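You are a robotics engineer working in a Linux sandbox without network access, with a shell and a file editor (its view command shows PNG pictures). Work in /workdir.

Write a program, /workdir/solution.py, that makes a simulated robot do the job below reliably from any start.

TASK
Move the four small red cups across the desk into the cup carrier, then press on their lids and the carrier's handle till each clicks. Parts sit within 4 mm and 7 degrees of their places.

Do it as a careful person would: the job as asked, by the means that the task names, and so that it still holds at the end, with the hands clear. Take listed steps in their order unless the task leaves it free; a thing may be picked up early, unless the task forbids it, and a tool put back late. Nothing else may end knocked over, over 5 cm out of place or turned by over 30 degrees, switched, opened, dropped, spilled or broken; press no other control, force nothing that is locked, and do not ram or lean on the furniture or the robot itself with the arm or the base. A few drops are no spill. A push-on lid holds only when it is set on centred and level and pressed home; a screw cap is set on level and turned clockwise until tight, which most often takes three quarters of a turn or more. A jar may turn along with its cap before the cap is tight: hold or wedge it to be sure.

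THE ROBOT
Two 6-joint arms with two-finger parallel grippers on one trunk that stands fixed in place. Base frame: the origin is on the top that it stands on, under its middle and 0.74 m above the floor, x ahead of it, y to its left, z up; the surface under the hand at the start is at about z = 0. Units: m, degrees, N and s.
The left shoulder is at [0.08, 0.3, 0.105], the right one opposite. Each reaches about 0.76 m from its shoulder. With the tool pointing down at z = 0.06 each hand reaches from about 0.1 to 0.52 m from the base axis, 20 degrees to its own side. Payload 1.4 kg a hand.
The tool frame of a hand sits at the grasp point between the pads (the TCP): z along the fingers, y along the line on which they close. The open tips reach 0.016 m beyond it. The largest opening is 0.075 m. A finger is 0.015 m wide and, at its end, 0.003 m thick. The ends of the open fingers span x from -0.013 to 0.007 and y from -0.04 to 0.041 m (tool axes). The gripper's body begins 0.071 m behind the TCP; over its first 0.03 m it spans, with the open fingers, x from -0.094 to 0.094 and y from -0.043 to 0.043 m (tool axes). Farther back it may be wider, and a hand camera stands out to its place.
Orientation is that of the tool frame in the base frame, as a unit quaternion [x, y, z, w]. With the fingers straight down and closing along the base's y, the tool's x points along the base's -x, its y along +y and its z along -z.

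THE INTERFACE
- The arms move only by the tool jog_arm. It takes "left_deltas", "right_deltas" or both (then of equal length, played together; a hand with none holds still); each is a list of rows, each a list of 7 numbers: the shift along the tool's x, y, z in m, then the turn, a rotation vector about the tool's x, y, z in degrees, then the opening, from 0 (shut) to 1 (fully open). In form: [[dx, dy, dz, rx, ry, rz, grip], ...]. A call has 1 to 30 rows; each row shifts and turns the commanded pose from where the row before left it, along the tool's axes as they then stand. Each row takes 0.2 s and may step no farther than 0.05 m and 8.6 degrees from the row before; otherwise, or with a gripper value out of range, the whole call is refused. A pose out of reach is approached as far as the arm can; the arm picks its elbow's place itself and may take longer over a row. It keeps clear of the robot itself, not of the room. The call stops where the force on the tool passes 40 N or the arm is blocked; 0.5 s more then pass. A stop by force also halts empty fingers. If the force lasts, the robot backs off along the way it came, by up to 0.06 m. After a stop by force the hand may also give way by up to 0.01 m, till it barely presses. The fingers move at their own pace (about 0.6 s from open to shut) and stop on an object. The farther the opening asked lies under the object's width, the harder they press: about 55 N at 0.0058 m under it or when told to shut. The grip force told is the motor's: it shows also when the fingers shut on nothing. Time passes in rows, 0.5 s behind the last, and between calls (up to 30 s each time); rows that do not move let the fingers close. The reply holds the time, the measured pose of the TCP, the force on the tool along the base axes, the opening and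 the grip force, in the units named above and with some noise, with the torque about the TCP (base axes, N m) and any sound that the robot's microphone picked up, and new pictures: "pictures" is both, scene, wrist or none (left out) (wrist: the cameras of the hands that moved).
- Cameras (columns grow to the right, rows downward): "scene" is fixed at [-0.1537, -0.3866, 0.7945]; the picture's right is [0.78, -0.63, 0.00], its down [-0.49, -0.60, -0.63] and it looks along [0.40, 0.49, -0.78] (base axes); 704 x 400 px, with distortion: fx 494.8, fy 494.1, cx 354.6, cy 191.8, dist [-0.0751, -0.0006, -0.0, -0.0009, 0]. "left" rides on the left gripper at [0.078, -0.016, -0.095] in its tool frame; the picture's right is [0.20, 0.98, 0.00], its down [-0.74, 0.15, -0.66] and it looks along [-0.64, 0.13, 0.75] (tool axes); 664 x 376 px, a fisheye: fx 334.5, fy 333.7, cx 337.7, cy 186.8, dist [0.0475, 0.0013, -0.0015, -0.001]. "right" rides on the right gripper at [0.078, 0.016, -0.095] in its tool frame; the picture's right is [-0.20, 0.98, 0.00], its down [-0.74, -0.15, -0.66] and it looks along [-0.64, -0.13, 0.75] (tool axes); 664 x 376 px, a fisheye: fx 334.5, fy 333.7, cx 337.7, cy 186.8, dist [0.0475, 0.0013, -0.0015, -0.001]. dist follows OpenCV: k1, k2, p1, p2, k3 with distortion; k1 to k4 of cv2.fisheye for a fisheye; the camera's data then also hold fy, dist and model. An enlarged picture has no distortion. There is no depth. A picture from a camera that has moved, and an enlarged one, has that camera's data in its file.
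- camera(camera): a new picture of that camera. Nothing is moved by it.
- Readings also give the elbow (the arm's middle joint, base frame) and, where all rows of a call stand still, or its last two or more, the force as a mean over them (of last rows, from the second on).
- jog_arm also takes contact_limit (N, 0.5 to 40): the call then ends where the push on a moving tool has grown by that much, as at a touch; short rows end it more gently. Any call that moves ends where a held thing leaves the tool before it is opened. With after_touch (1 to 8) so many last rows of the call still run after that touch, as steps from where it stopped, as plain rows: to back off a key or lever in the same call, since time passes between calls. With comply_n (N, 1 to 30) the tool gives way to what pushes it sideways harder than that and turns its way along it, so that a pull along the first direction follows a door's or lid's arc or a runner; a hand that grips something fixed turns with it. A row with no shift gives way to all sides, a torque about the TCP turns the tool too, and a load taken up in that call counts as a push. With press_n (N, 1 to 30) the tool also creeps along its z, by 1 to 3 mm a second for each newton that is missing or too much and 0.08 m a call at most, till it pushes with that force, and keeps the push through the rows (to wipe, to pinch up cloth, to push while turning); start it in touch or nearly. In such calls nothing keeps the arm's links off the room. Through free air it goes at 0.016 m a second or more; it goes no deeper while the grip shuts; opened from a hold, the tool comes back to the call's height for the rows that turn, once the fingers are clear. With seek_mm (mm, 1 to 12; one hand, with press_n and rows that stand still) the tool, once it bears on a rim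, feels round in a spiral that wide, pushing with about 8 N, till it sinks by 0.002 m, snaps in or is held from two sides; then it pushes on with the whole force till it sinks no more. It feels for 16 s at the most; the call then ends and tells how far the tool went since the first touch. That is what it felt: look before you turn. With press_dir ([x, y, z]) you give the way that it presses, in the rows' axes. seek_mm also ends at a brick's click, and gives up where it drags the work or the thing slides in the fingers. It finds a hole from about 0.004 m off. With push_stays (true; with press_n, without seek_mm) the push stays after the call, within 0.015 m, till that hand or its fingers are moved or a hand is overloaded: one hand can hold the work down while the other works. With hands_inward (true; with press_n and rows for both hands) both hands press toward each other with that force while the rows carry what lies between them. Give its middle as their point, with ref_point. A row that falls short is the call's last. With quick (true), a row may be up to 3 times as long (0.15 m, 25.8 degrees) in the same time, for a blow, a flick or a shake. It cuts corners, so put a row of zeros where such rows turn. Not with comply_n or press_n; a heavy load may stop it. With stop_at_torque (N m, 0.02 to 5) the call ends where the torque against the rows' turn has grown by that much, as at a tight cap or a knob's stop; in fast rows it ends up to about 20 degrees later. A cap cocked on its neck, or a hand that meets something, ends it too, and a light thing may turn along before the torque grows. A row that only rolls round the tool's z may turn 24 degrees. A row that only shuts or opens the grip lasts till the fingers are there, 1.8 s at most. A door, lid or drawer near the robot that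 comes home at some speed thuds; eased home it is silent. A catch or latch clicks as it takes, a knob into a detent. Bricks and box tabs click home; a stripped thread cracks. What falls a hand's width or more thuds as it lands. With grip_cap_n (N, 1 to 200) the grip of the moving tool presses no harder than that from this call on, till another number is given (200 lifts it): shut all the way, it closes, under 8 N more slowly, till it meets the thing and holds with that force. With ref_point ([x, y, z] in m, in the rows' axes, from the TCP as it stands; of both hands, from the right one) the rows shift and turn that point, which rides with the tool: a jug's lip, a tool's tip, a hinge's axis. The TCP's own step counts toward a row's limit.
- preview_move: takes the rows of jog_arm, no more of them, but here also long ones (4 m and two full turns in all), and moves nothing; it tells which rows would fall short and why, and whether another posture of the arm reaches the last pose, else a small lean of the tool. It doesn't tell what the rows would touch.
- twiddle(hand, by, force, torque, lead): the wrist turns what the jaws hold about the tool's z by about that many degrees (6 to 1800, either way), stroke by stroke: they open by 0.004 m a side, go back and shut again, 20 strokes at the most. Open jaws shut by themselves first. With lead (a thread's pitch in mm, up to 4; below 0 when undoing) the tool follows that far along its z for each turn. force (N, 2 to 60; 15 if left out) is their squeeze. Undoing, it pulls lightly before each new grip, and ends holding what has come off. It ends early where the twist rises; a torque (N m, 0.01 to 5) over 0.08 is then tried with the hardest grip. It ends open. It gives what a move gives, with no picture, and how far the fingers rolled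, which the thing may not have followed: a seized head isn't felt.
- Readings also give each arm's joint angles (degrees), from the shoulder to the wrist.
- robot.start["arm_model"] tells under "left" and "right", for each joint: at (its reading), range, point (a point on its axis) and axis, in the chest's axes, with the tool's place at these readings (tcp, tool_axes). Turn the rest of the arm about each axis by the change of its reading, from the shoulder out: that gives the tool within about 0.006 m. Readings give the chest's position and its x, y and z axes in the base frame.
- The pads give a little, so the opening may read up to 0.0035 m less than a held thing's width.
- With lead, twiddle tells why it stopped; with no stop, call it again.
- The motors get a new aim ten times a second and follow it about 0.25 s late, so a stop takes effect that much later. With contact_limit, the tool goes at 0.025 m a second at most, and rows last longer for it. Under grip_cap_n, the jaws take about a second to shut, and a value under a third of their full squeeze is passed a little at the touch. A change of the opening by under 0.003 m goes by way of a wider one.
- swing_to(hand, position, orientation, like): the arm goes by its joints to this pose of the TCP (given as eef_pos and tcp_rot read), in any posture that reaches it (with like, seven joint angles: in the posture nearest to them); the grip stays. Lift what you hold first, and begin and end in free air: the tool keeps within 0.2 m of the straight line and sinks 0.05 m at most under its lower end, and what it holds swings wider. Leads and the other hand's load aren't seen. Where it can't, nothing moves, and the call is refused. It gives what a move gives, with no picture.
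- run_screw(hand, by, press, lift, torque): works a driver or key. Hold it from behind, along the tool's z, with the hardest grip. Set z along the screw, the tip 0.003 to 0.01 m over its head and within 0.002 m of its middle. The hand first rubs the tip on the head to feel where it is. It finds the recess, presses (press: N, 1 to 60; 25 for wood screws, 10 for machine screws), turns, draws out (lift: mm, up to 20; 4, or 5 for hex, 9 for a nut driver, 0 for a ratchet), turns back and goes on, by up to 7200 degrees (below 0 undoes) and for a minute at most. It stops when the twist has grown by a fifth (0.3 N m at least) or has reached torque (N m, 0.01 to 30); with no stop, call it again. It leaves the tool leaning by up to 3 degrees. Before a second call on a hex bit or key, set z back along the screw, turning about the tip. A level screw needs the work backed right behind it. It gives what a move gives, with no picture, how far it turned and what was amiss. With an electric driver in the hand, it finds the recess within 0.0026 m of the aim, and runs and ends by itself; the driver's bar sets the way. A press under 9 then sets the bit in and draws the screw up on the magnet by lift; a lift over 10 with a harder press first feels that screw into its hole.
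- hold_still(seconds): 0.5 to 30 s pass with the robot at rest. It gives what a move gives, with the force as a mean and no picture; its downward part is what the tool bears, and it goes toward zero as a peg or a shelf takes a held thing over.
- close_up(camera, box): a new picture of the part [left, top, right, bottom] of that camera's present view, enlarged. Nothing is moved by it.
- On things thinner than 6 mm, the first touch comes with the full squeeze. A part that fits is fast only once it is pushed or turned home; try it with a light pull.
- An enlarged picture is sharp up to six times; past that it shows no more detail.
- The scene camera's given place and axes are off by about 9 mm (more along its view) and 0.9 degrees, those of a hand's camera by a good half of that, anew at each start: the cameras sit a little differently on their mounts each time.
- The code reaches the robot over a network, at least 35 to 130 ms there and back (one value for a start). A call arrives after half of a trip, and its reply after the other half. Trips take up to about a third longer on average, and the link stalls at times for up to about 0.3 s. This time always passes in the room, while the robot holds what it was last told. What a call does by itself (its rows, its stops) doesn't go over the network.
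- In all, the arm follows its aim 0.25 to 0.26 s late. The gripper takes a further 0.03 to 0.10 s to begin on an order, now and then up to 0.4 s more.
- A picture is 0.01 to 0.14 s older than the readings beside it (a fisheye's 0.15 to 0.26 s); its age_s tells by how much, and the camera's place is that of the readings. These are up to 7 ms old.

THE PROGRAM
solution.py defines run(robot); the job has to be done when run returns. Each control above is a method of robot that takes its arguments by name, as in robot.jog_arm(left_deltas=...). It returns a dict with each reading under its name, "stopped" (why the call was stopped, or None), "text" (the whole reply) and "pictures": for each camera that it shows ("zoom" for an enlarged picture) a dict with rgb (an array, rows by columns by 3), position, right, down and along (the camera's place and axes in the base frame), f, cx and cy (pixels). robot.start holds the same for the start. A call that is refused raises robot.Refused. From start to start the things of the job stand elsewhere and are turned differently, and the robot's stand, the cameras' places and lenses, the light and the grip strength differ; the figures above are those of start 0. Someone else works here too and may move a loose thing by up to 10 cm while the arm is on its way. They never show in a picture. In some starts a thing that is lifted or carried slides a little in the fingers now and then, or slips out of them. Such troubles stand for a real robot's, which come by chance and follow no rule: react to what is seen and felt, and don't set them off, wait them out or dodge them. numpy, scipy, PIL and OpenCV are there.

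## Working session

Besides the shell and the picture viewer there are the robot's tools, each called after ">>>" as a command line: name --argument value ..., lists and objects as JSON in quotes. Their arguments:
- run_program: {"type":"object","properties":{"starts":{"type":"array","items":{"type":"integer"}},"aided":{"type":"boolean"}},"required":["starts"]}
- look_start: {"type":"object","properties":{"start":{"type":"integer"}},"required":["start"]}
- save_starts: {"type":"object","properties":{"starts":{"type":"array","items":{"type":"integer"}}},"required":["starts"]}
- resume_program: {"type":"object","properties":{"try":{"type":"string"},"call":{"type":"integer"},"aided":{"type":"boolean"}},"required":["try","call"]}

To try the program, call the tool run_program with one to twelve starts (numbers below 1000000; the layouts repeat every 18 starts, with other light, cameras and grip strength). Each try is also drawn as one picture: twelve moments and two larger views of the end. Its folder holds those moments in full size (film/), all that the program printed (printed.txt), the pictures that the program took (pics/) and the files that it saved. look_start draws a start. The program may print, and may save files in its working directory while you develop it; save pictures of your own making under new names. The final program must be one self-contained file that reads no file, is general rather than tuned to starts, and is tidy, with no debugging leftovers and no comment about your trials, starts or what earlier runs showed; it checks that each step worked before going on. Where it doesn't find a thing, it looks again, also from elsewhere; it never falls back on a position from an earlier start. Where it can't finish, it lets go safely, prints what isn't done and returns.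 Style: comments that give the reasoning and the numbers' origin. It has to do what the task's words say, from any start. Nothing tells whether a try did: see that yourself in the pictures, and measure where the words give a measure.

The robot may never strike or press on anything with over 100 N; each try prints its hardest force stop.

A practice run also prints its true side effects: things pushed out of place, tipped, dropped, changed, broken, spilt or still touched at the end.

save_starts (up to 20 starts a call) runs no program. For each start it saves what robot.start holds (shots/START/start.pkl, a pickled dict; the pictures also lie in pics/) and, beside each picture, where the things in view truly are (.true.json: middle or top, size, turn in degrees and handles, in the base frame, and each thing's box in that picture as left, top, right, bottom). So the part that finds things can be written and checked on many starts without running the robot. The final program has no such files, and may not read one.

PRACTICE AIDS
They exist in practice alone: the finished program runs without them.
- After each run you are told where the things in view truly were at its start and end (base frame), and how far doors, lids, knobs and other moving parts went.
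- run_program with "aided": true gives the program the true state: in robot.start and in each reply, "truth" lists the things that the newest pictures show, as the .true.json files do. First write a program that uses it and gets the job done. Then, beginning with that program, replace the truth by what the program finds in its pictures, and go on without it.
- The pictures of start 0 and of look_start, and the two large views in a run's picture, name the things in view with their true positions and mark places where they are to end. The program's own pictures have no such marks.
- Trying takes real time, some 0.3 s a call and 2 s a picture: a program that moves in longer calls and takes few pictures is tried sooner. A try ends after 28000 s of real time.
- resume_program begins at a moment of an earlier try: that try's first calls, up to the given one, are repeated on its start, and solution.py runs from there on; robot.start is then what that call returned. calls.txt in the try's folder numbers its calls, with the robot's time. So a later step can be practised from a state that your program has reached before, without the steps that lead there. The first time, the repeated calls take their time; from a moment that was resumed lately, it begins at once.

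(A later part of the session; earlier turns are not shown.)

>>> run_program --starts '[1052,1070,1088,1106,1124,1142,1049,1054,1060,1044,1057,1055]'

```text
start 1052: the program ran to its end; ended at 505 s after 295 calls; force stops 0; side effects: none; picture: runs/040_start1052/film.png
truly, at the start (base frame, m): small red cup middle [0.423, 0.297, 0.048], turned 116.0 degrees; small red cup middle [0.369, 0.211, 0.048], turned 76.0 degrees; small red cup middle [0.248, 0.323, 0.048], turned -149.0 degrees; small red cup middle [0.161, 0.207, 0.048], turned -68.0 degrees; small black lid middle [0.34, -0.1, 0.018], turned -90.0 degrees; small black lid middle [0.261, -0.21, 0.018], turned -176.0 degrees; small black lid middle [0.172, -0.156, 0.018], turned -109.0 degrees; small black lid middle [0.439, -0.038, 0.018], turned -91.0 degrees; carrier handle middle [0.415, 0.045, 0.071], turned -90.0 degrees; display module middle [0.38, -0.305, 0.022], turned -90.0 degrees; encoder knob middle [0.38, -0.38, 0.028], turned -90.0 degrees; driver module middle [0.31, -0.281, 0.024], turned -90.0 degrees; driver module middle [0.31, -0.334, 0.024], turned -90.0 degrees; driver module middle [0.31, -0.387, 0.024], turned -90.0 degrees; plug-in relay middle [0.24, -0.3, 0.033], turned -90.0 degrees; plug-in relay middle [0.24, -0.375, 0.033], turned -90.0 degrees
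truly, at the end (base frame, m): small red cup middle [0.233, 0.087, 0.051], turned 66.0 degrees; small red cup middle [0.319, 0.087, 0.051], turned 55.0 degrees; small red cup middle [0.318, 0.001, 0.051], turned 154.0 degrees; small red cup middle [0.233, 0.002, 0.051], turned -111.0 degrees; small black lid middle [0.233, 0.002, 0.092], turned -51.0 degrees; small black lid middle [0.233, 0.087, 0.092], turned -158.0 degrees; small black lid middle [0.319, 0.087, 0.092], turned -73.0 degrees; small black lid middle [0.318, 0.001, 0.092], turned -85.0 degrees; carrier handle middle [0.276, 0.044, 0.088], turned -90.0 degrees; plug-in relay middle [0.24, -0.375, 0.033], turned -90.0 degrees; driver module middle [0.31, -0.387, 0.024], turned -90.0 degrees; plug-in relay middle [0.24, -0.3, 0.033], turned -90.0 degrees; driver module middle [0.31, -0.334, 0.024], turned -90.0 degrees; encoder knob middle [0.38, -0.38, 0.028], turned -90.0 degrees; driver module middle [0.31, -0.281, 0.024], turned -90.0 degrees; display module middle [0.38, -0.305, 0.022], turned -90.0 degrees
Trying again: a cup is not where it was.
Done: the four cups are in the carrier, and their lids and the handle have clicked home.

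start 1070: the program ran to its end; ended at 480 s after 279 calls; force stops 0; side effects: none; picture: runs/040_start1070/film.png
truly, at the start (base frame, m): small red cup middle [0.423, 0.297, 0.048], turned 116.0 degrees; small red cup middle [0.369, 0.211, 0.048], turned 76.0 degrees; small red cup middle [0.248, 0.323, 0.048], turned -149.0 degrees; small red cup middle [0.161, 0.207, 0.048], turned -68.0 degrees; small black lid middle [0.34, -0.1, 0.018], turned -90.0 degrees; small black lid middle [0.261, -0.21, 0.018], turned -176.0 degrees; small black lid middle [0.172, -0.156, 0.018], turned -109.0 degrees; small black lid middle [0.439, -0.038, 0.018], turned -91.0 degrees; carrier handle middle [0.415, 0.045, 0.071], turned -90.0 degrees; display module middle [0.38, -0.305, 0.022], turned -90.0 degrees; encoder knob middle [0.38, -0.38, 0.028], turned -90.0 degrees; driver module middle [0.31, -0.281, 0.024], turned -90.0 degrees; driver module middle [0.31, -0.334, 0.024], turned -90.0 degrees; driver module middle [0.31, -0.387, 0.024], turned -90.0 degrees; plug-in relay middle [0.24, -0.3, 0.033], turned -90.0 degrees; plug-in relay middle [0.24, -0.375, 0.033], turned -90.0 degrees
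truly, at the end (base frame, m): small red cup middle [0.232, 0.088, 0.051], turned 60.0 degrees; small red cup middle [0.318, 0.088, 0.051], turned 54.0 degrees; small red cup middle [0.318, 0.002, 0.051], turned 156.0 degrees; small red cup middle [0.232, 0.002, 0.051], turned -113.0 degrees; small black lid middle [0.232, 0.002, 0.092], turned -49.0 degrees; small black lid middle [0.232, 0.088, 0.092], turned -158.0 degrees; small black lid middle [0.318, 0.088, 0.092], turned -72.0 degrees; small black lid middle [0.318, 0.002, 0.092], turned -83.0 degrees; carrier handle middle [0.275, 0.045, 0.088], turned -90.0 degrees; plug-in relay middle [0.24, -0.375, 0.033], turned -90.0 degrees; driver module middle [0.31, -0.387, 0.024], turned -90.0 degrees; plug-in relay middle [0.24, -0.3, 0.033], turned -90.0 degrees; driver module middle [0.31, -0.334, 0.024], turned -90.0 degrees; encoder knob middle [0.38, -0.38, 0.028], turned -90.0 degrees; driver module middle [0.31, -0.281, 0.024], turned -90.0 degrees; display module middle [0.38, -0.305, 0.022], turned -90.0 degrees
Done: the four cups are in the carrier, and their lids and the handle have clicked home.

start 1088: the program ran to its end; ended at 501 s after 303 calls; force stops 0; side effects: none; picture: runs/040_start1088/film.png
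truly, at the start (base frame, m): small red cup middle [0.423, 0.297, 0.048], turned 116.0 degrees; small red cup middle [0.369, 0.211, 0.048], turned 76.0 degrees; small red cup middle [0.248, 0.323, 0.048], turned -149.0 degrees; small red cup middle [0.161, 0.207, 0.048], turned -68.0 degrees; small black lid middle [0.34, -0.1, 0.018], turned -90.0 degrees; small black lid middle [0.261, -0.21, 0.018], turned -176.0 degrees; small black lid middle [0.172, -0.156, 0.018], turned -109.0 degrees; small black lid middle [0.439, -0.038, 0.018], turned -91.0 degrees; carrier handle middle [0.415, 0.045, 0.071], turned -90.0 degrees; display module middle [0.38, -0.305, 0.022], turned -90.0 degrees; encoder knob middle [0.38, -0.38, 0.028], turned -90.0 degrees; driver module middle [0.31, -0.281, 0.024], turned -90.0 degrees; driver module middle [0.31, -0.334, 0.024], turned -90.0 degrees; driver module middle [0.31, -0.387, 0.024], turned -90.0 degrees; plug-in relay middle [0.24, -0.3, 0.033], turned -90.0 degrees; plug-in relay middle [0.24, -0.375, 0.033], turned -90.0 degrees
truly, at the end (base frame, m): small red cup middle [0.318, 0.087, 0.051], turned 79.0 degrees; small red cup middle [0.232, 0.088, 0.051], turned 43.0 degrees; small red cup middle [0.318, 0.001, 0.051], turned 156.0 degrees; small red cup middle [0.233, 0.002, 0.051], turned -111.0 degrees; small black lid middle [0.233, 0.002, 0.092], turned -50.0 degrees; small black lid middle [0.232, 0.088, 0.092], turned -158.0 degrees; small black lid middle [0.318, 0.087, 0.092], turned -73.0 degrees; small black lid middle [0.318, 0.001, 0.092], turned -83.0 degrees; carrier handle middle [0.275, 0.045, 0.088], turned -90.0 degrees; plug-in relay middle [0.24, -0.375, 0.033], turned -90.0 degrees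; driver module middle [0.31, -0.387, 0.024], turned -90.0 degrees; plug-in relay middle [0.24, -0.3, 0.033], turned -90.0 degrees; driver module middle [0.31, -0.334, 0.024], turned -90.0 degrees; encoder knob middle [0.38, -0.38, 0.028], turned -90.0 degrees; driver module middle [0.31, -0.281, 0.024], turned -90.0 degrees; display module middle [0.38, -0.305, 0.022], turned -90.0 degrees
Done: the four cups are in the carrier, and their lids and the handle have clicked home.

start 1106: the program ran to its end; ended at 655 s after 329 calls; force stops 0; side effects: none; picture: runs/040_start1106/film.png
truly, at the start (base frame, m): small red cup middle [0.423, 0.297, 0.048], turned 116.0 degrees; small red cup middle [0.369, 0.211, 0.048], turned 76.0 degrees; small red cup middle [0.248, 0.323, 0.048], turned -149.0 degrees; small red cup middle [0.161, 0.207, 0.048], turned -68.0 degrees; small black lid middle [0.34, -0.1, 0.018], turned -90.0 degrees; small black lid middle [0.261, -0.21, 0.018], turned -176.0 degrees; small black lid middle [0.172, -0.156, 0.018], turned -109.0 degrees; small black lid middle [0.439, -0.038, 0.018], turned -91.0 degrees; carrier handle middle [0.415, 0.045, 0.071], turned -90.0 degrees; display module middle [0.38, -0.305, 0.022], turned -90.0 degrees; encoder knob middle [0.38, -0.38, 0.028], turned -90.0 degrees; driver module middle [0.31, -0.281, 0.024], turned -90.0 degrees; driver module middle [0.31, -0.334, 0.024], turned -90.0 degrees; driver module middle [0.31, -0.387, 0.024], turned -90.0 degrees; plug-in relay middle [0.24, -0.3, 0.033], turned -90.0 degrees; plug-in relay middle [0.24, -0.375, 0.033], turned -90.0 degrees
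truly, at the end (base frame, m): small red cup middle [0.318, 0.088, 0.051], turned 77.0 degrees; small red cup middle [0.232, 0.002, 0.051], turned 31.0 degrees; small red cup middle [0.318, 0.002, 0.051], turned 154.0 degrees; small red cup middle [0.232, 0.088, 0.051], turned -105.0 degrees; small black lid middle [0.318, 0.002, 0.092], turned -60.0 degrees; small black lid middle [0.232, 0.088, 0.092], turned -157.0 degrees; small black lid middle [0.318, 0.088, 0.092], turned -72.0 degrees; small black lid middle [0.232, 0.002, 0.092], turned -144.0 degrees; carrier handle middle [0.275, 0.045, 0.088], turned -90.0 degrees; plug-in relay middle [0.24, -0.375, 0.033], turned -90.0 degrees; driver module middle [0.31, -0.387, 0.024], turned -90.0 degrees; plug-in relay middle [0.24, -0.3, 0.033], turned -90.0 degrees; driver module middle [0.31, -0.334, 0.024], turned -90.0 degrees; encoder knob middle [0.38, -0.38, 0.028], turned -90.0 degrees; driver module middle [0.31, -0.281, 0.024], turned -90.0 degrees; display module middle [0.38, -0.305, 0.022], turned -90.0 degrees
Trying again: a cup is not where it was.
Done: the four cups are in the carrier, and their lids and the handle have clicked home.

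start 1124: the program ran to its end; ended at 476 s after 304 calls; force stops 0; side effects: none; picture: runs/040_start1124/film.png
truly, at the start (base frame, m): small red cup middle [0.423, 0.297, 0.048], turned 116.0 degrees; small red cup middle [0.369, 0.211, 0.048], turned 76.0 degrees; small red cup middle [0.248, 0.323, 0.048], turned -149.0 degrees; small red cup middle [0.161, 0.207, 0.048], turned -68.0 degrees; small black lid middle [0.34, -0.1, 0.018], turned -90.0 degrees; small black lid middle [0.261, -0.21, 0.018], turned -176.0 degrees; small black lid middle [0.172, -0.156, 0.018], turned -109.0 degrees; small black lid middle [0.439, -0.038, 0.018], turned -91.0 degrees; carrier handle middle [0.415, 0.045, 0.071], turned -90.0 degrees; display module middle [0.38, -0.305, 0.022], turned -90.0 degrees; encoder knob middle [0.38, -0.38, 0.028], turned -90.0 degrees; driver module middle [0.31, -0.281, 0.024], turned -90.0 degrees; driver module middle [0.31, -0.334, 0.024], turned -90.0 degrees; driver module middle [0.31, -0.387, 0.024], turned -90.0 degrees; plug-in relay middle [0.24, -0.3, 0.033], turned -90.0 degrees; plug-in relay middle [0.24, -0.375, 0.033], turned -90.0 degrees
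truly, at the end (base frame, m): small red cup middle [0.233, 0.088, 0.051], turned 67.0 degrees; small red cup middle [0.319, 0.088, 0.051], turned 41.0 degrees; small red cup middle [0.319, 0.002, 0.051], turned 157.0 degrees; small red cup middle [0.233, 0.002, 0.051], turned -114.0 degrees; small black lid middle [0.233, 0.088, 0.092], turned -116.0 degrees; small black lid middle [0.319, 0.002, 0.092], turned -155.0 degrees; small black lid middle [0.319, 0.088, 0.092], turned -72.0 degrees; small black lid middle [0.233, 0.002, 0.092], turned -94.0 degrees; carrier handle middle [0.276, 0.045, 0.088], turned -90.0 degrees; plug-in relay middle [0.24, -0.375, 0.033], turned -90.0 degrees; driver module middle [0.31, -0.387, 0.024], turned -90.0 degrees; plug-in relay middle [0.24, -0.3, 0.033], turned -90.0 degrees; driver module middle [0.31, -0.334, 0.024], turned -90.0 degrees; encoder knob middle [0.38, -0.38, 0.028], turned -90.0 degrees; driver module middle [0.31, -0.281, 0.024], turned -90.0 degrees; display module middle [0.38, -0.305, 0.022], turned -90.0 degrees
Trying again: a cup is not where it was.
Trying again: the lid did not go home.
Done: the four cups are in the carrier, and their lids and the handle have clicked home.

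start 1142: the program ran to its end; ended at 879 s after 572 calls; force stops 0; side effects: none; picture: runs/040_start1142/film.png
truly, at the start (base frame, m): small red cup middle [0.423, 0.297, 0.048], turned 116.0 degrees; small red cup middle [0.369, 0.211, 0.048], turned 76.0 degrees; small red cup middle [0.248, 0.323, 0.048], turned -149.0 degrees; small red cup middle [0.161, 0.207, 0.048], turned -68.0 degrees; small black lid middle [0.34, -0.1, 0.018], turned -90.0 degrees; small black lid middle [0.261, -0.21, 0.018], turned -176.0 degrees; small black lid middle [0.172, -0.156, 0.018], turned -109.0 degrees; small black lid middle [0.439, -0.038, 0.018], turned -91.0 degrees; carrier handle middle [0.415, 0.045, 0.071], turned -90.0 degrees; display module middle [0.38, -0.305, 0.022], turned -90.0 degrees; encoder knob middle [0.38, -0.38, 0.028], turned -90.0 degrees; driver module middle [0.31, -0.281, 0.024], turned -90.0 degrees; driver module middle [0.31, -0.334, 0.024], turned -90.0 degrees; driver module middle [0.31, -0.387, 0.024], turned -90.0 degrees; plug-in relay middle [0.24, -0.3, 0.033], turned -90.0 degrees; plug-in relay middle [0.24, -0.375, 0.033], turned -90.0 degrees
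truly, at the end (base frame, m): small red cup middle [0.236, 0.082, 0.051], turned 68.0 degrees; small red cup middle [0.322, 0.083, 0.051], turned 56.0 degrees; small red cup middle [0.323, -0.003, 0.051], turned 142.0 degrees; small red cup middle [0.238, -0.004, 0.051], turned -111.0 degrees; small black lid middle [0.238, -0.004, 0.092], turned -49.0 degrees; small black lid middle [0.236, 0.082, 0.092], turned -159.0 degrees; small black lid middle [0.322, 0.083, 0.092], turned -71.0 degrees; small black lid middle [0.323, -0.003, 0.092], turned -84.0 degrees; carrier handle middle [0.415, 0.045, 0.071], turned -90.0 degrees; plug-in relay middle [0.24, -0.375, 0.033], turned -90.0 degrees; driver module middle [0.31, -0.387, 0.024], turned -90.0 degrees; driver module middle [0.31, -0.334, 0.024], turned -90.0 degrees; plug-in relay middle [0.24, -0.3, 0.033], turned -90.0 degrees; encoder knob middle [0.38, -0.38, 0.028], turned -90.0 degrees; driver module middle [0.31, -0.281, 0.024], turned -90.0 degrees; display module middle [0.38, -0.305, 0.022], turned -90.0 degrees
Trying again: the left hand has no way to [0.282 0.042 0.2  ].
Trying again: the handle did not go home.
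Trying again: the handle did not go home.
Trying again: the handle did not go home.
Trying again: the handle did not go home.
Trying again: the handle did not go home.
Trying again: the handle did not go home.
Trying again: the handle did not go home.
Trying again: the handle did not go home.
Trying again: the handle did not go home.
Trying again: the handle did not go home.
Trying again: the handle did not go home.
Trying again: the handle did not go home.
Trying again: the handle did not go home.
Trying again: the handle did not go home.
Trying again: the handle did not go home.
Trying again: the handle did not go home.
Trying again: the handle did not go home.
Trying again: the handle did not go home.
Trying again: the handle did not go home.
Not done, since the handle did not go home. Not in place: handle.

start 1049: the program ran to its end; ended at 580 s after 313 calls; force stops 0; side effects: none; picture: runs/040_start1049/film.png
truly, at the start (base frame, m): small red cup middle [0.363, 0.319, 0.048], turned -55.0 degrees; small red cup middle [0.388, 0.192, 0.048], turned -120.0 degrees; small red cup middle [0.172, 0.223, 0.048], turned -24.0 degrees; small red cup middle [0.267, 0.316, 0.048], turned 177.0 degrees; small black lid middle [0.321, -0.127, 0.018], turned -89.0 degrees; small black lid middle [0.422, -0.202, 0.018], turned -104.0 degrees; small black lid middle [0.225, -0.103, 0.018], turned -90.0 degrees; small black lid middle [0.197, -0.192, 0.018], turned -74.0 degrees; carrier handle middle [0.415, 0.045, 0.071], turned -90.0 degrees; display module middle [0.38, -0.305, 0.022], turned -90.0 degrees; encoder knob middle [0.38, -0.38, 0.028], turned -90.0 degrees; driver module middle [0.31, -0.281, 0.024], turned -90.0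 degrees; driver module middle [0.31, -0.334, 0.024], turned -90.0 degrees; driver module middle [0.31, -0.387, 0.024], turned -90.0 degrees; plug-in relay middle [0.24, -0.3, 0.033], turned -90.0 degrees; plug-in relay middle [0.24, -0.375, 0.033], turned -90.0 degrees
truly, at the end (base frame, m): small red cup middle [0.318, 0.088, 0.051], turned -98.0 degrees; small red cup middle [0.232, 0.087, 0.051], turned -154.0 degrees; small red cup middle [0.232, 0.002, 0.051], turned -81.0 degrees; small red cup middle [0.318, 0.002, 0.051], turned 125.0 degrees; small black lid middle [0.318, 0.002, 0.092], turned -74.0 degrees; small black lid middle [0.232, 0.002, 0.092], turned -43.0 degrees; small black lid middle [0.318, 0.088, 0.092], turned -76.0 degrees; small black lid middle [0.232, 0.087, 0.092], turned -49.0 degrees; carrier handle middle [0.275, 0.045, 0.088], turned -90.0 degrees; plug-in relay middle [0.24, -0.375, 0.033], turned -90.0 degrees; driver module middle [0.31, -0.387, 0.024], turned -90.0 degrees; plug-in relay middle [0.24, -0.3, 0.033], turned -90.0 degrees; driver module middle [0.31, -0.334, 0.024], turned -90.0 degrees; encoder knob middle [0.38, -0.38, 0.028], turned -90.0 degrees; driver module middle [0.31, -0.281, 0.024], turned -90.0 degrees; display module middle [0.38, -0.305, 0.022], turned -90.0 degrees
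Done: the four cups are in the carrier, and their lids and the handle have clicked home.

start 1054: the program ran to its end; ended at 532 s after 306 calls; force stops 0; side effects: none; picture: runs/040_start1054/film.png
truly, at the start (base frame, m): small red cup middle [0.363, 0.294, 0.048], turned -102.0 degrees; small red cup middle [0.388, 0.192, 0.048], turned -120.0 degrees; small red cup middle [0.278, 0.241, 0.048], turned 58.0 degrees; small red cup middle [0.188, 0.304, 0.048], turned -12.0 degrees; small black lid middle [0.34, -0.1, 0.018], turned -90.0 degrees; small black lid middle [0.418, -0.202, 0.018], turned 97.0 degrees; small black lid middle [0.225, -0.103, 0.018], turned -90.0 degrees; small black lid middle [0.218, -0.196, 0.018], turned -90.0 degrees; carrier handle middle [0.415, 0.045, 0.071], turned -90.0 degrees; display module middle [0.38, -0.305, 0.022], turned -90.0 degrees; encoder knob middle [0.38, -0.38, 0.028], turned -90.0 degrees; driver module middle [0.31, -0.281, 0.024], turned -90.0 degrees; driver module middle [0.31, -0.334, 0.024], turned -90.0 degrees; driver module middle [0.31, -0.387, 0.024], turned -90.0 degrees; plug-in relay middle [0.24, -0.3, 0.033], turned -90.0 degrees; plug-in relay middle [0.24, -0.375, 0.033], turned -90.0 degrees
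truly, at the end (base frame, m): small red cup middle [0.319, 0.088, 0.051], turned -144.0 degrees; small red cup middle [0.233, 0.087, 0.051], turned -151.0 degrees; small red cup middle [0.319, 0.001, 0.051], turned 22.0 degrees; small red cup middle [0.233, 0.002, 0.051], turned -30.0 degrees; small black lid middle [0.233, 0.087, 0.092], turned -115.0 degrees; small black lid middle [0.233, 0.002, 0.092], turned 138.0 degrees; small black lid middle [0.319, 0.088, 0.092], turned -62.0 degrees; small black lid middle [0.319, 0.001, 0.092], turned -69.0 degrees; carrier handle middle [0.276, 0.045, 0.088], turned -90.0 degrees; plug-in relay middle [0.24, -0.375, 0.033], turned -90.0 degrees; driver module middle [0.31, -0.387, 0.024], turned -90.0 degrees; plug-in relay middle [0.24, -0.3, 0.033], turned -90.0 degrees; driver module middle [0.31, -0.334, 0.024], turned -90.0 degrees; encoder knob middle [0.38, -0.38, 0.028], turned -90.0 degrees; driver module middle [0.31, -0.281, 0.024], turned -90.0 degrees; display module middle [0.38, -0.305, 0.022], turned -90.0 degrees
Trying again: a lid is not where it was.
Trying again: the lid did not go home.
Done: the four cups are in the carrier, and their lids and the handle have clicked home.

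start 1060: the program ran to its end; ended at 684 s after 323 calls; force stops 0; side effects: none; picture: runs/040_start1060/film.png
truly, at the start (base frame, m): small red cup middle [0.399, 0.481, 0.048], turned -165.0 degrees; small red cup middle [0.388, 0.392, 0.048], turned -120.0 degrees; small red cup middle [0.318, 0.481, 0.048], turned -102.0 degrees; small red cup middle [0.173, 0.478, 0.048], turned 173.0 degrees; small black lid middle [0.325, 0.064, 0.018], turned 103.0 degrees; small black lid middle [0.429, 0.037, 0.018], turned 179.0 degrees; small black lid middle [0.228, 0.018, 0.018], turned -100.0 degrees; small black lid middle [0.022, 0.125, 0.008], turned 124.0 degrees; carrier handle middle [0.411, 0.245, 0.072], turned -90.0 degrees; encoder knob middle [0.38, -0.18, 0.028], turned -90.0 degrees; controller main board middle [0.3, -0.355, 0.027], turned -90.0 degrees; controller kit board middle [0.31, -0.355, 0.01], turned -90.0 degrees; cup leaflet middle [0.582, 0.26, 0.133], turned -90.0 degrees; driver module middle [0.31, -0.187, 0.024], turned -90.0 degrees; cup practice board middle [0.31, 0.26, 0.015], turned -90.0 degrees; cup carrier middle [0.275, 0.245, 0.029], turned -90.0 degrees
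truly, at the end (base frame, m): small red cup middle [0.232, 0.288, 0.051], turned 180.0 degrees; small red cup middle [0.233, 0.202, 0.051], turned -163.0 degrees; small red cup middle [0.319, 0.288, 0.051], turned -140.0 degrees; small red cup middle [0.319, 0.202, 0.051], turned 95.0 degrees; small black lid middle [0.232, 0.288, 0.092], turned 143.0 degrees; small black lid middle [0.319, 0.202, 0.092], turned -152.0 degrees; small black lid middle [0.319, 0.288, 0.092], turned -45.0 degrees; small black lid middle [0.233, 0.202, 0.092], turned 107.0 degrees; carrier handle middle [0.275, 0.245, 0.088], turned -90.0 degrees; controller main board middle [0.3, -0.355, 0.027], turned -90.0 degrees; controller kit board middle [0.31, -0.355, 0.01], turned -90.0 degrees; cup carrier middle [0.275, 0.245, 0.029], turned -90.0 degrees; cup practice board middle [0.31, 0.26, 0.015], turned -90.0 degrees; plug-in relay middle [0.24, -0.175, 0.033], turned -90.0 degrees; driver module middle [0.31, -0.187, 0.024], turned -90.0 degrees; encoder knob middle [0.38, -0.18, 0.028], turned -90.0 degrees
Done: the four cups are in the carrier, and their lids and the handle have clicked home.

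start 1044: the program ran to its end; ended at 503 s after 293 calls; force stops 0; side effects: none; picture: runs/040_start1044/film.png
truly, at the start (base frame, m): small red cup middle [0.364, 0.329, 0.048], turned -179.0 degrees; small red cup middle [0.433, 0.228, 0.048], turned -141.0 degrees; small red cup middle [0.24, 0.342, 0.048], turned 104.0 degrees; small red cup middle [0.184, 0.234, 0.048], turned -112.0 degrees; small black lid middle [0.421, -0.169, 0.018], turned -93.0 degrees; small black lid middle [0.342, -0.135, 0.018], turned -178.0 degrees; small black lid middle [0.225, -0.103, 0.018], turned -90.0 degrees; small black lid middle [0.14, -0.166, 0.014], turned -106.0 degrees; carrier handle middle [0.415, 0.045, 0.071], turned -90.0 degrees; display module middle [0.38, -0.305, 0.022], turned -90.0 degrees; encoder knob middle [0.38, -0.38, 0.028], turned -90.0 degrees; driver module middle [0.31, -0.281, 0.024], turned -90.0 degrees; driver module middle [0.31, -0.334, 0.024], turned -90.0 degrees; driver module middle [0.31, -0.387, 0.024], turned -90.0 degrees; plug-in relay middle [0.24, -0.3, 0.033], turned -90.0 degrees; plug-in relay middle [0.24, -0.375, 0.033], turned -90.0 degrees
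truly, at the end (base frame, m): small red cup middle [0.319, 0.088, 0.051], turned 136.0 degrees; small red cup middle [0.232, 0.088, 0.051], turned 180.0 degrees; small red cup middle [0.318, 0.002, 0.051], turned 29.0 degrees; small red cup middle [0.232, 0.002, 0.051], turned -176.0 degrees; small black lid middle [0.232, 0.002, 0.092], turned -51.0 degrees; small black lid middle [0.232, 0.088, 0.092], turned -173.0 degrees; small black lid middle [0.319, 0.088, 0.092], turned -62.0 degrees; small black lid middle [0.318, 0.002, 0.092], turned -53.0 degrees; carrier handle middle [0.275, 0.045, 0.088], turned -90.0 degrees; plug-in relay middle [0.24, -0.375, 0.033], turned -90.0 degrees; driver module middle [0.31, -0.387, 0.024], turned -90.0 degrees; plug-in relay middle [0.24, -0.3, 0.033], turned -90.0 degrees; driver module middle [0.31, -0.334, 0.024], turned -90.0 degrees; encoder knob middle [0.38, -0.38, 0.028], turned -90.0 degrees; driver module middle [0.31, -0.281, 0.024], turned -90.0 degrees; display module middle [0.38, -0.305, 0.022], turned -90.0 degrees
Done: the four cups are in the carrier, and their lids and the handle have clicked home.

start 1057: the program ran to its end; ended at 493 s after 283 calls; force stops 0; side effects: none; picture: runs/040_start1057/film.png
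truly, at the start (base frame, m): small red cup middle [0.38, 0.321, 0.048], turned 8.0 degrees; small red cup middle [0.388, 0.192, 0.048], turned -120.0 degrees; small red cup middle [0.287, 0.224, 0.048], turned 90.0 degrees; small red cup middle [0.195, 0.21, 0.048], turned 85.0 degrees; small black lid middle [0.34, -0.1, 0.018], turned -90.0 degrees; small black lid middle [0.312, -0.198, 0.018], turned -113.0 degrees; small black lid middle [0.225, -0.103, 0.018], turned -90.0 degrees; small black lid middle [0.218, -0.196, 0.018], turned -90.0 degrees; carrier handle middle [0.415, 0.045, 0.071], turned -90.0 degrees; display module middle [0.38, -0.305, 0.022], turned -90.0 degrees; encoder knob middle [0.38, -0.38, 0.028], turned -90.0 degrees; driver module middle [0.31, -0.281, 0.024], turned -90.0 degrees; driver module middle [0.31, -0.334, 0.024], turned -90.0 degrees; driver module middle [0.31, -0.387, 0.024], turned -90.0 degrees; plug-in relay middle [0.24, -0.3, 0.033], turned -90.0 degrees; plug-in relay middle [0.24, -0.375, 0.033], turned -90.0 degrees
truly, at the end (base frame, m): small red cup middle [0.318, 0.088, 0.051], turned -37.0 degrees; small red cup middle [0.232, 0.087, 0.051], turned -151.0 degrees; small red cup middle [0.319, 0.002, 0.051], turned 63.0 degrees; small red cup middle [0.232, 0.002, 0.051], turned 31.0 degrees; small black lid middle [0.232, 0.087, 0.092], turned -101.0 degrees; small black lid middle [0.232, 0.002, 0.092], turned -89.0 degrees; small black lid middle [0.318, 0.088, 0.092], turned -62.0 degrees; small black lid middle [0.319, 0.002, 0.092], turned -67.0 degrees; carrier handle middle [0.275, 0.045, 0.088], turned -91.0 degrees; plug-in relay middle [0.24, -0.375, 0.033], turned -90.0 degrees; driver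 module middle [0.31, -0.387, 0.024], turned -90.0 degrees; plug-in relay middle [0.24, -0.3, 0.033], turned -90.0 degrees; driver module middle [0.31, -0.334, 0.024], turned -90.0 degrees; encoder knob middle [0.38, -0.38, 0.028], turned -90.0 degrees; driver module middle [0.31, -0.281, 0.024], turned -90.0 degrees; display module middle [0.38, -0.305, 0.022], turned -90.0 degrees
Done: the four cups are in the carrier, and their lids and the handle have clicked home.

start 1055: the program ran to its end; ended at 525 s after 257 calls; force stops 1, the hardest at 42 N; side effects: cups carrier was pushed out of place; picture: runs/040_start1055/film.png
truly, at the start (base frame, m): small red cup middle [0.491, 0.328, 0.048], turned -64.0 degrees; small red cup middle [0.438, 0.192, 0.048], turned -120.0 degrees; small red cup middle [0.339, 0.238, 0.048], turned 99.0 degrees; small red cup middle [0.241, 0.271, 0.048], turned 177.0 degrees; small black lid middle [0.492, -0.196, 0.018], turned 5.0 degrees; small black lid middle [0.379, -0.184, 0.018], turned -5.0 degrees; small black lid middle [0.275, -0.103, 0.018], turned -90.0 degrees; small black lid middle [0.187, -0.192, 0.013], turned -130.0 degrees; carrier handle middle [0.465, 0.045, 0.071], turned -90.0 degrees; display module middle [0.43, -0.305, 0.022], turned -90.0 degrees; driver module middle [0.36, -0.281, 0.024], turned -90.0 degrees; driver module middle [0.36, -0.334, 0.024], turned -90.0 degrees; encoder knob middle [0.43, -0.38, 0.028], turned -90.0 degrees; plug-in relay middle [0.29, -0.3, 0.033], turned -90.0 degrees; driver module middle [0.36, -0.387, 0.024], turned -90.0 degrees; plug-in relay middle [0.29, -0.375, 0.033], turned -90.0 degrees
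truly, at the end (base frame, m): small red cup middle [0.491, 0.328, 0.048], turned -64.0 degrees; small red cup middle [0.438, 0.188, 0.085], turned -121.0 degrees; small red cup middle [0.499, 0.243, 0.051], turned 69.0 degrees; small red cup middle [0.483, 0.158, 0.051], turned 118.0 degrees; small black lid middle [0.492, -0.196, 0.018], turned 5.0 degrees; small black lid middle [0.379, -0.184, 0.018], turned -5.0 degrees; small black lid middle [0.275, -0.103, 0.018], turned -90.0 degrees; small black lid middle [0.187, -0.192, 0.013], turned -130.0 degrees; carrier handle middle [0.465, 0.045, 0.071], turned -90.0 degrees; plug-in relay middle [0.29, -0.375, 0.033], turned -90.0 degrees; plug-in relay middle [0.29, -0.3, 0.033], turned -90.0 degrees; driver module middle [0.36, -0.387, 0.024], turned -90.0 degrees; driver module middle [0.36, -0.334, 0.024], turned -90.0 degrees; driver module middle [0.36, -0.281, 0.024], turned -90.0 degrees; encoder knob middle [0.43, -0.38, 0.028], turned -90.0 degrees; display module middle [0.43, -0.305, 0.022], turned -90.0 degrees
Trying again: the cup did not go home.
Trying again: the cup did not go home.
Trying again: the cup did not go home.
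Trying again: the cup did not go home.
Trying again: the left hand did not get where it was sent.
Not done, since the carrier was not found. Not in place: cup, cup, cup, lid, lid, lid, lid, handle.
```

```bash
cd /workdir/runs/040_start1055; grep -n '!!' log.txt; wc -l log.txt; ls; grep -n -E 'fetch|take|put|lower|align' log.txt | head -100 | cut -c1-200
```

```text
222:!! the cup did not go home put<work
363:!! the cup did not go home put<work
574:!! the cup did not go home put<work
820:!! the cup did not go home put<work
863:!! the left hand did not get where it was sent move<put_back
960 log.txt
calls.pkl
calls.txt
film
film.png
log.txt
pics
printed.txt
solution.py
views.pkl
68:   v24 follow<take cup [243.9,270.8,10.4] d [2.1,0.5,0.5] tilt [0.2,-0.1] yaw -0.0 sup 0.93/0.78 seen 1.00 sd [0.3,0.2,0.3]
70:   v26 follow<take cup [244.1,270.7,10.5] d [0.2,-0.1,0.1] tilt [0.2,-0.1] yaw -0.0 sup 0.94/0.73 seen 1.00 sd [0.2,0.2,0.2]
72:   v28 follow<take cup [244.5,270.7,9.7] d [0.4,-0.0,-0.8] tilt [0.2,0.2] yaw 0.0 sup 0.94/0.60 seen 0.94 sd [0.2,0.1,0.2]
73:#29 69.1 l fingers<take n3 [239.7,270.9,71.5] F [0.3,0.3,3.0] gap 49.6 8N grip_cap_n=6 
74:#30 70.3 l fingers<take n3 [239.7,270.9,71.5] F [-0.6,0.6,2.8] gap 49.7 8N grip_cap_n=6 
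75:#31 71.9 l move<take n5 [240.0,269.9,97.9] F [0.8,3.0,-3.8] gap 49.6 8N  err [0.1,-1.0,-1.6] rot [-0.0,0.2,0.1]
76:   v32 inspect<take held0.910 [243.4,270.1,36.6] d [0.1,0.3,1.9] tilt [-0.4,0.5] yaw 5.9 sup 0.91/0.63 seen 0.65 sd [0.2,0.2,0.3]
78:   v34 inspect<align held0.910 [370.9,-0.1,75.7] d [0.2,-0.2,-0.1] tilt [0.0,-0.4] yaw -43.9 sup 0.90/0.54 seen 0.65 sd [0.2,0.2,0.3]
79:   v34 track<align carrier [327.7,43.1,11.2] d [-0.5,-0.1,1.2] tilt [-0.2,0.0] yaw 90.2 sup 1.00/0.73 seen 0.26 sd [0.4,0.3,0.6]
82:   v37 inspect<align held0.910 [369.4,2.3,57.2] d [-2.0,1.3,0.7] tilt [0.2,0.7] yaw -44.1 sup 0.90/0.55 seen 0.65 sd [0.2,0.2,0.3]
83:   v37 track<align carrier [328.6,42.3,11.8] d [0.9,-0.8,0.6] tilt [-0.3,0.0] yaw 90.4 sup 0.98/0.80 seen 0.28 sd [0.3,0.2,0.4]
85:   v39 inspect<align held0.910 [372.2,0.6,56.5] d [-0.0,0.0,0.0] tilt [-0.4,0.4] yaw -44.0 sup 0.87/0.53 seen 0.65 sd [0.2,0.2,0.3]
86:   v39 track<align carrier [329.0,42.4,11.8] d [0.3,0.1,0.0] tilt [-0.3,0.1] yaw 90.4 sup 1.00/0.80 seen 0.29 sd [0.3,0.2,0.3]
87:#40 83.4 l move<lower n6 [368.5,2.2,98.7] F [8.7,-6.9,3.4] gap 49.6 8N  err [0.6,-0.9,-1.1] rot [-0.2,0.0,0.1] off [-1.1,-0.5,23.4]
88:   v41 inspect<lower held0.910 [373.3,-1.2,39.1] d [0.2,-0.2,-0.0] tilt [-0.7,-0.1] yaw -44.0 sup 0.87/0.61 seen 0.55 sd [0.4,0.2,0.4]
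89:   v41 track<lower carrier [328.9,41.9,12.0] d [-0.1,-0.5,0.2] tilt [-0.3,-0.0] yaw 90.5 sup 0.98/0.69 seen 0.28 sd [0.3,0.2,0.3]
90:#42 85.3 l move<lower n5 [366.8,2.4,81.6] F [-0.1,1.9,2.7] gap 49.6 8N  err [-1.0,-0.4,3.4] rot [0.0,0.3,0.1] off [-0.4,1.2,6.4]
91:   v43 inspect<lower held0.910 [371.9,-0.7,22.0] d [0.2,-0.0,-0.2] tilt [-0.3,0.2] yaw -43.7 sup 0.88/0.60 seen 0.50 sd [0.7,0.4,0.5]
92:   v43 track<lower carrier [328.5,41.7,11.1] d [-0.4,-0.2,-0.9] tilt [-0.2,-0.1] yaw 90.5 sup 0.92/0.70 seen 0.33 sd [0.2,0.1,0.2]
96:   v47 track<put carrier [328.2,41.8,11.5] d [-0.3,0.1,0.4] tilt [-0.3,-0.0] yaw 90.4 sup 0.94/0.68 seen 0.48 sd [0.3,0.2,0.3]
97:   v47 sits<put cup [371.6,-1.1,15.5] d [0.1,-0.1,0.1] tilt [-0.4,-0.1] yaw 90.4 sup 0.71/0.53 seen 0.93 sd [0.5,0.5,0.3]
107:   v52 follow<take cup [342.1,237.1,10.2] d [0.8,-0.5,-0.5] tilt [0.1,-0.2] yaw -0.0 sup 0.93/0.78 seen 1.00 sd [0.2,0.2,0.3]
109:   v54 follow<take cup [342.8,237.5,10.2] d [0.7,0.4,-0.0] tilt [0.1,-0.2] yaw -0.0 sup 0.96/0.78 seen 1.00 sd [0.2,0.2,0.2]
111:   v56 follow<take cup [342.6,237.8,9.1] d [-0.1,0.3,-1.1] tilt [0.1,0.2] yaw 0.0 sup 0.89/0.67 seen 0.94 sd [0.2,0.1,0.2]
112:#57 109.9 l fingers<take n3 [337.1,238.6,72.9] F [0.2,0.0,2.3] gap 51.9 4N grip_cap_n=6 
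113:#58 111.1 l fingers<take n3 [337.1,238.6,72.9] F [0.2,-0.8,3.5] gap 51.9 5N grip_cap_n=6 
114:#59 112.7 l move<take n5 [338.6,238.4,99.8] F [0.0,-0.9,-4.4] gap 51.9 4N  err [1.3,-0.4,-1.3] rot [0.0,0.3,-0.0]
115:   v60 inspect<take held0.939 [343.2,237.8,36.5] d [-0.3,0.3,2.1] tilt [-0.1,0.3] yaw -12.3 sup 0.99/0.69 seen 0.68 sd [0.2,0.2,0.2]
117:   v62 inspect<align held0.939 [372.9,82.7,74.9] d [-1.6,0.6,-0.4] tilt [-0.1,0.9] yaw -34.8 sup 0.81/0.55 seen 0.67 sd [0.2,0.2,0.4]
118:   v62 track<align carrier [328.2,42.7,10.7] d [-0.0,0.9,-0.8] tilt [-0.2,-0.1] yaw 90.3 sup 0.95/0.65 seen 0.58 sd [0.2,0.2,0.3]
121:   v65 inspect<align held0.939 [370.1,86.6,57.0] d [-0.5,0.3,1.2] tilt [-0.6,-1.0] yaw -34.7 sup 0.86/0.58 seen 0.66 sd [0.2,0.2,0.4]
122:   v65 track<align carrier [329.4,43.1,11.3] d [1.2,0.4,0.5] tilt [-0.1,-0.3] yaw 90.4 sup 0.95/0.67 seen 0.53 sd [0.2,0.2,0.2]
124:   v67 inspect<align held0.939 [373.0,87.1,52.6] d [0.6,-0.3,-1.4] tilt [-0.1,-1.0] yaw -34.7 sup 0.82/0.61 seen 0.67 sd [0.2,0.2,0.4]
125:   v67 track<align carrier [329.2,42.9,11.2] d [-0.2,-0.2,-0.0] tilt [-0.1,-0.3] yaw 90.4 sup 0.97/0.67 seen 0.53 sd [0.2,0.2,0.2]
127:   v69 inspect<align held0.939 [371.8,88.0,52.9] d [-0.6,0.3,1.5] tilt [-0.4,-1.5] yaw -34.7 sup 0.88/0.60 seen 0.66 sd [0.2,0.2,0.3]
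128:   v69 track<align carrier [329.3,42.9,11.4] d [0.1,-0.0,0.2] tilt [-0.2,-0.2] yaw 90.3 sup 0.95/0.67 seen 0.53 sd [0.2,0.2,0.2]
133:   v74 inspect<align held0.939 [372.8,87.4,50.7] d [-0.0,0.0,-0.0] tilt [-0.2,-2.1] yaw -34.7 sup 0.88/0.58 seen 0.66 sd [0.2,0.2,0.3]
134:   v74 track<align carrier [329.0,42.8,11.8] d [-0.3,-0.1,0.4] tilt [-0.2,-0.3] yaw 90.4 sup 0.97/0.65 seen 0.53 sd [0.2,0.2,0.2]
139:   v79 inspect<align held0.939 [372.4,86.1,50.4] d [0.5,-0.3,-1.1] tilt [-0.7,-1.5] yaw -34.7 sup 0.81/0.61 seen 0.67 sd [0.2,0.1,0.4]
140:   v79 track<align carrier [329.3,42.7,11.5] d [0.3,-0.2,-0.4] tilt [-0.2,-0.2] yaw 90.5 sup 0.95/0.63 seen 0.53 sd [0.2,0.2,0.2]
141:#80 136.4 l move<lower n5 [367.8,91.0,106.0] F [-0.9,-0.1,3.2] gap 51.9 4N  err [0.7,0.2,3.7] rot [-0.5,-0.6,0.2] off [-0.4,-1.4,28.3]
142:   v81 inspect<lower held0.939 [373.4,86.4,43.8] d [-0.2,0.1,0.4] tilt [-0.9,-0.9] yaw -34.5 sup 0.73/0.52 seen 0.59 sd [0.5,0.2,0.5]
143:   v81 track<lower carrier [328.9,42.8,11.3] d [-0.4,0.2,-0.2] tilt [-0.1,-0.2] yaw 90.4 sup 0.97/0.64 seen 0.50 sd [0.2,0.2,0.2]
144:#82 138.6 l move<lower n6 [365.4,89.0,79.5] F [0.7,1.1,3.5] gap 51.9 4N  err [-0.8,-0.5,-0.7] rot [-0.0,0.2,0.2] off [-0.5,1.1,2.2]
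145:   v83 inspect<lower held0.939 [370.6,86.3,18.0] d [-0.3,0.2,0.7] tilt [-0.3,-0.1] yaw -34.3 sup 0.89/0.63 seen 0.52 sd [0.6,0.3,0.5]
146:   v83 track<lower carrier [329.3,42.6,11.4] d [0.4,-0.2,0.1] tilt [-0.1,-0.1] yaw 90.2 sup 0.92/0.61 seen 0.47 sd [0.2,0.2,0.2]
150:   v87 track<put carrier [329.2,42.7,11.4] d [-0.1,0.1,0.0] tilt [-0.1,-0.2] yaw 90.5 sup 0.92/0.63 seen 0.70 sd [0.2,0.2,0.2]
151:   v87 sits<put cup [371.6,86.3,15.1] d [-0.3,0.1,0.1] tilt [-0.1,-0.0] yaw 90.5 sup 0.68/0.54 seen 1.00 sd [0.5,0.4,0.3]
162:   v92 follow<take cup [441.8,191.1,10.6] d [2.2,-0.5,-0.5] tilt [0.0,-0.4] yaw -0.0 sup 0.86/0.69 seen 1.00 sd [0.3,0.2,0.3]
164:   v94 follow<take cup [442.3,191.5,11.0] d [0.5,0.4,0.5] tilt [0.0,-0.5] yaw -0.0 sup 0.89/0.64 seen 1.00 sd [0.2,0.2,0.3]
169:   v99 follow<take cup [441.5,191.8,10.3] d [-0.8,0.3,-0.7] tilt [0.0,-0.2] yaw -0.0 sup 0.93/0.64 seen 0.93 sd [0.2,0.1,0.2]
170:#100 166.9 l fingers<take n3 [437.3,195.1,71.1] F [-0.3,-0.4,1.4] gap 48.9 8N grip_cap_n=6 
171:#101 168.1 l fingers<take n3 [437.3,195.2,71.1] F [-0.4,-1.0,2.9] gap 48.9 8N grip_cap_n=6 
172:#102 169.7 l move<take n5 [437.5,195.1,96.8] F [0.2,-0.3,-3.4] gap 48.9 8N  err [-0.0,0.1,-2.3] rot [0.1,0.2,0.0]
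173:   v103 inspect<take held0.901 [441.4,192.0,35.9] d [0.4,-0.4,0.3] tilt [-1.0,0.2] yaw -15.6 sup 0.87/0.56 seen 0.66 sd [0.2,0.2,0.3]
175:   v105 inspect<align held0.895 [284.4,2.2,84.1] d [-1.6,0.8,9.0] tilt [-1.1,-1.2] yaw -53.0 sup 0.83/0.54 seen 0.61 sd [0.2,0.2,0.3]
176:   v105 track<align carrier [328.3,42.1,11.3] d [-0.9,-0.6,-0.1] tilt [-0.3,-0.0] yaw 90.3 sup 0.89/0.57 seen 0.65 sd [0.3,0.1,0.2]
179:   v108 inspect<align held0.895 [284.8,-1.1,55.8] d [-0.6,0.5,1.3] tilt [-0.6,-0.1] yaw -52.8 sup 0.81/0.50 seen 0.61 sd [0.2,0.2,0.3]
180:   v108 track<align carrier [328.6,42.6,11.2] d [0.3,0.4,-0.1] tilt [-0.3,0.1] yaw 90.5 sup 0.83/0.53 seen 0.65 sd [0.3,0.1,0.2]
181:#109 180.6 l move<lower n6 [285.2,1.9,93.2] F [0.7,-2.3,6.0] gap 48.3 6N  err [0.0,-1.1,3.3] rot [-0.1,0.2,-0.4] off [-1.2,0.2,27.8]
182:   v110 inspect<lower held0.893 [286.8,0.4,44.9] d [0.4,1.9,1.8] tilt [0.6,0.0] yaw -53.1 sup 0.89/0.53 seen 0.50 sd [0.5,0.2,0.4]
183:   v110 track<lower carrier [328.1,41.9,11.2] d [-0.5,-0.7,0.0] tilt [-0.5,0.4] yaw 90.2 sup 0.83/0.47 seen 0.61 sd [0.3,0.1,0.2]
184:#111 183.4 l move<lower n6 [283.1,2.8,66.2] F [2.0,-4.2,0.5] gap 44.7 6N  err [-1.4,0.9,-0.9] rot [0.1,-0.0,-0.1] off [1.0,1.4,2.1]
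185:   v112 inspect<lower held0.848 [285.6,0.4,19.9] d [1.2,0.2,2.4] tilt [0.4,1.3] yaw -53.2 sup 0.55/0.37 seen 0.39 sd [1.0,0.5,0.7]
186:   v112 inspect<lower held0.848 [285.7,0.5,19.9] d [0.0,0.0,0.0] tilt [0.4,1.3] yaw -53.3 sup 0.52/0.38 seen 0.39 sd [1.0,0.5,0.7]
187:   v112 inspect<lower held0.848 [302.7,-22.0,6.5] d [2.4,-1.0,-1.4] tilt [-22.5,-16.3] yaw -53.2 sup 0.26/0.17 seen 0.73 sd [1.8,0.7,0.5]
188:   v112 inspect<lower held0.848 [300.5,-20.3,21.1] d [0.1,0.7,-2.8] tilt [-26.6,-18.5] yaw -53.1 sup 0.33/0.24 seen 0.68 sd [0.6,0.8,0.6]
189:   v112 inspect<lower held0.848 [301.9,-22.1,37.8] d [1.5,-1.1,-2.1] tilt [-24.3,-17.4] yaw -53.0 sup 0.26/0.14 seen 0.37 sd [1.4,0.8,0.5]
190:   v112 inspect<lower held0.848 [300.2,-17.6,2.0] d [2.9,-0.6,-3.5] tilt [-16.6,-11.3] yaw -53.0 sup 0.31/0.17 seen 0.69 sd [1.9,0.7,0.7]
191:   v112 inspect<lower held0.848 [296.6,-14.6,20.4] d [-0.8,2.4,-1.1] tilt [-19.5,-13.5] yaw -53.1 sup 0.36/0.18 seen 0.60 sd [1.0,0.6,0.5]
192:   v112 inspect<lower held0.848 [297.4,-18.0,36.6] d [0.1,-1.0,-1.0] tilt [-16.0,-11.7] yaw -53.1 sup 0.38/0.31 seen 0.25 sd [2.6,1.2,1.0]
193:   v112 inspect<lower held0.848 [297.1,-14.1,7.0] d [2.9,-1.2,3.4] tilt [-13.8,-9.3] yaw -53.2 sup 0.29/0.18 seen 0.62 sd [0.8,0.6,0.9]
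194:   v112 inspect<lower held0.848 [295.8,-12.6,15.5] d [1.5,0.2,-4.2] tilt [-16.0,-11.5] yaw -53.0 sup 0.25/0.14 seen 0.61 sd [0.8,0.6,0.7]
195:   v112 inspect<lower held0.848 [293.5,-12.9,35.5] d [-0.7,-0.0,-0.2] tilt [-13.2,-9.8] yaw -53.1 sup 0.52/0.33 seen 0.30 sd [1.7,1.0,0.7]
196:   v112 inspect<lower held0.848 [294.8,-9.8,2.2] d [3.8,-1.2,-0.2] tilt [-9.6,-6.4] yaw -53.1 sup 0.35/0.16 seen 0.61 sd [1.4,0.7,0.8]
197:   v112 inspect<lower held0.848 [291.8,-11.1,27.3] d [0.8,-2.5,8.9] tilt [-8.2,-5.4] yaw -53.2 sup 0.48/0.34 seen 0.35 sd [2.5,0.9,1.3]
198:   v112 inspect<lower held0.848 [290.7,-7.5,28.7] d [-0.3,1.1,-5.7] tilt [-7.8,-5.4] yaw -53.1 sup 0.64/0.34 seen 0.33 sd [2.5,1.0,1.3]
199:   v112 inspect<lower held0.848 [286.9,-5.6,-0.6] d [-0.8,-1.4,-2.2] tilt [-5.2,-3.7] yaw -53.1 sup 0.29/0.18 seen 0.58 sd [1.9,1.1,1.4]
200:   v112 inspect<lower held0.848 [288.8,-5.4,24.4] d [1.1,-1.2,6.8] tilt [-4.7,-2.6] yaw -53.2 sup 0.45/0.23 seen 0.35 sd [2.5,1.1,1.4]
201:   v112 inspect<lower held0.848 [287.4,-3.1,29.9] d [-0.3,1.1,-3.7] tilt [-6.3,-4.7] yaw -53.0 sup 0.74/0.48 seen 0.32 sd [2.4,1.0,1.4]
202:   v112 inspect<lower held0.848 [282.2,-0.5,-3.0] d [-2.3,-0.6,-4.5] tilt [-1.1,-0.9] yaw -53.2 sup 0.29/0.16 seen 0.61 sd [1.9,1.1,1.8]
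203:   v112 inspect<lower held0.848 [285.7,0.4,19.9] d [1.3,0.3,2.4] tilt [0.4,1.3] yaw -53.2 sup 0.55/0.39 seen 0.39 sd [1.0,0.5,0.7]
204:   v112 inspect<lower held0.848 [286.2,2.1,31.5] d [1.8,1.9,-2.0] tilt [-1.2,0.5] yaw -53.1 sup 0.30/0.23 seen 0.39 sd [2.5,0.8,1.5]
205:   v112 inspect<lower held0.848 [282.9,5.9,1.3] d [1.8,1.3,-0.6] tilt [4.2,4.7] yaw -53.2 sup 0.13/0.07 seen 0.56 sd [2.2,0.9,2.1]
206:   v112 inspect<lower held0.848 [282.2,5.1,16.0] d [1.1,0.6,-1.9] tilt [4.8,5.5] yaw -53.2 sup 0.53/0.30 seen 0.43 sd [1.9,0.5,1.5]
207:   v112 inspect<lower held0.848 [282.5,5.9,32.6] d [1.4,1.3,-1.2] tilt [3.7,3.8] yaw -53.2 sup 0.23/0.15 seen 0.36 sd [2.5,0.7,1.6]
208:   v112 inspect<lower held0.848 [281.5,5.6,9.1] d [3.7,-3.3,6.3] tilt [9.8,10.3] yaw -53.3 sup 0.46/0.24 seen 0.55 sd [1.1,0.5,1.0]
209:   v112 inspect<lower held0.848 [278.4,11.2,15.5] d [0.5,2.3,-3.4] tilt [8.5,8.2] yaw -53.3 sup 0.38/0.19 seen 0.48 sd [2.3,0.6,1.8]
210:   v112 inspect<lower held0.848 [278.0,8.6,35.9] d [0.1,-0.3,1.1] tilt [8.9,7.5] yaw -53.2 sup 0.21/0.13 seen 0.33 sd [2.6,1.9,1.7]
211:   v112 inspect<lower held0.848 [278.2,12.0,9.4] d [3.6,-1.1,5.0] tilt [13.6,12.1] yaw -53.3 sup 0.27/0.11 seen 0.54 sd [2.0,0.7,1.8]
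212:   v112 inspect<lower held0.848 [275.3,17.4,14.6] d [0.7,4.2,-5.8] tilt [11.9,11.4] yaw -53.3 sup 0.23/0.17 seen 0.62 sd [2.2,0.6,2.0]
213:   v112 inspect<lower held0.848 [274.8,12.9,37.3] d [0.2,-0.2,0.9] tilt [14.2,11.4] yaw -53.3 sup 0.09/0.09 seen 0.22 sd [2.6,2.0,1.8]
214:   v112 inspect<lower held0.848 [274.1,17.6,8.0] d [2.5,0.3,1.6] tilt [18.9,15.7] yaw -53.3 sup 0.23/0.13 seen 0.57 sd [2.1,0.9,2.1]
215:   v112 inspect<lower held0.848 [272.1,21.9,15.6] d [0.5,4.7,-6.9] tilt [16.5,14.0] yaw -53.3 sup 0.20/0.08 seen 0.60 sd [2.2,0.7,2.0]
216:   v112 inspect<lower held0.848 [271.6,17.6,37.6] d [-0.0,0.3,-0.9] tilt [18.8,14.8] yaw -53.3 sup 0.17/0.08 seen 0.23 sd [2.6,1.9,1.7]
217:   v112 inspect<lower held0.848 [268.0,20.6,8.0] d [-0.7,-0.5,-1.1] tilt [23.6,18.1] yaw -53.3 sup 0.37/0.18 seen 0.55 sd [2.0,1.1,2.0]
218:   v112 inspect<lower held0.848 [270.3,22.0,25.3] d [1.6,0.8,0.2] tilt [23.4,18.8] yaw -53.3 sup 0.06/0.05 seen 0.35 sd [3.0,0.8,3.0]
219:   v112 inspect<lower held0.848 [270.0,22.7,38.4] d [1.3,1.6,-2.7] tilt [22.0,17.8] yaw -53.3 sup 0.20/0.19 seen 0.29 sd [2.5,0.9,1.6]
220:   v112 inspect<lower held0.848 [287.7,-2.8,30.0] d [0.3,0.3,0.1] tilt [-6.2,-5.0] yaw -52.9 sup 0.67/0.43 seen 0.32 sd [2.5,0.9,1.3]
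221:   v112 track<lower carrier [328.1,41.2,12.1] d [-0.0,-0.7,0.9] tilt [-0.6,0.3] yaw 90.3 sup 0.90/0.59 seen 0.53 sd [0.3,0.1,0.2]
```

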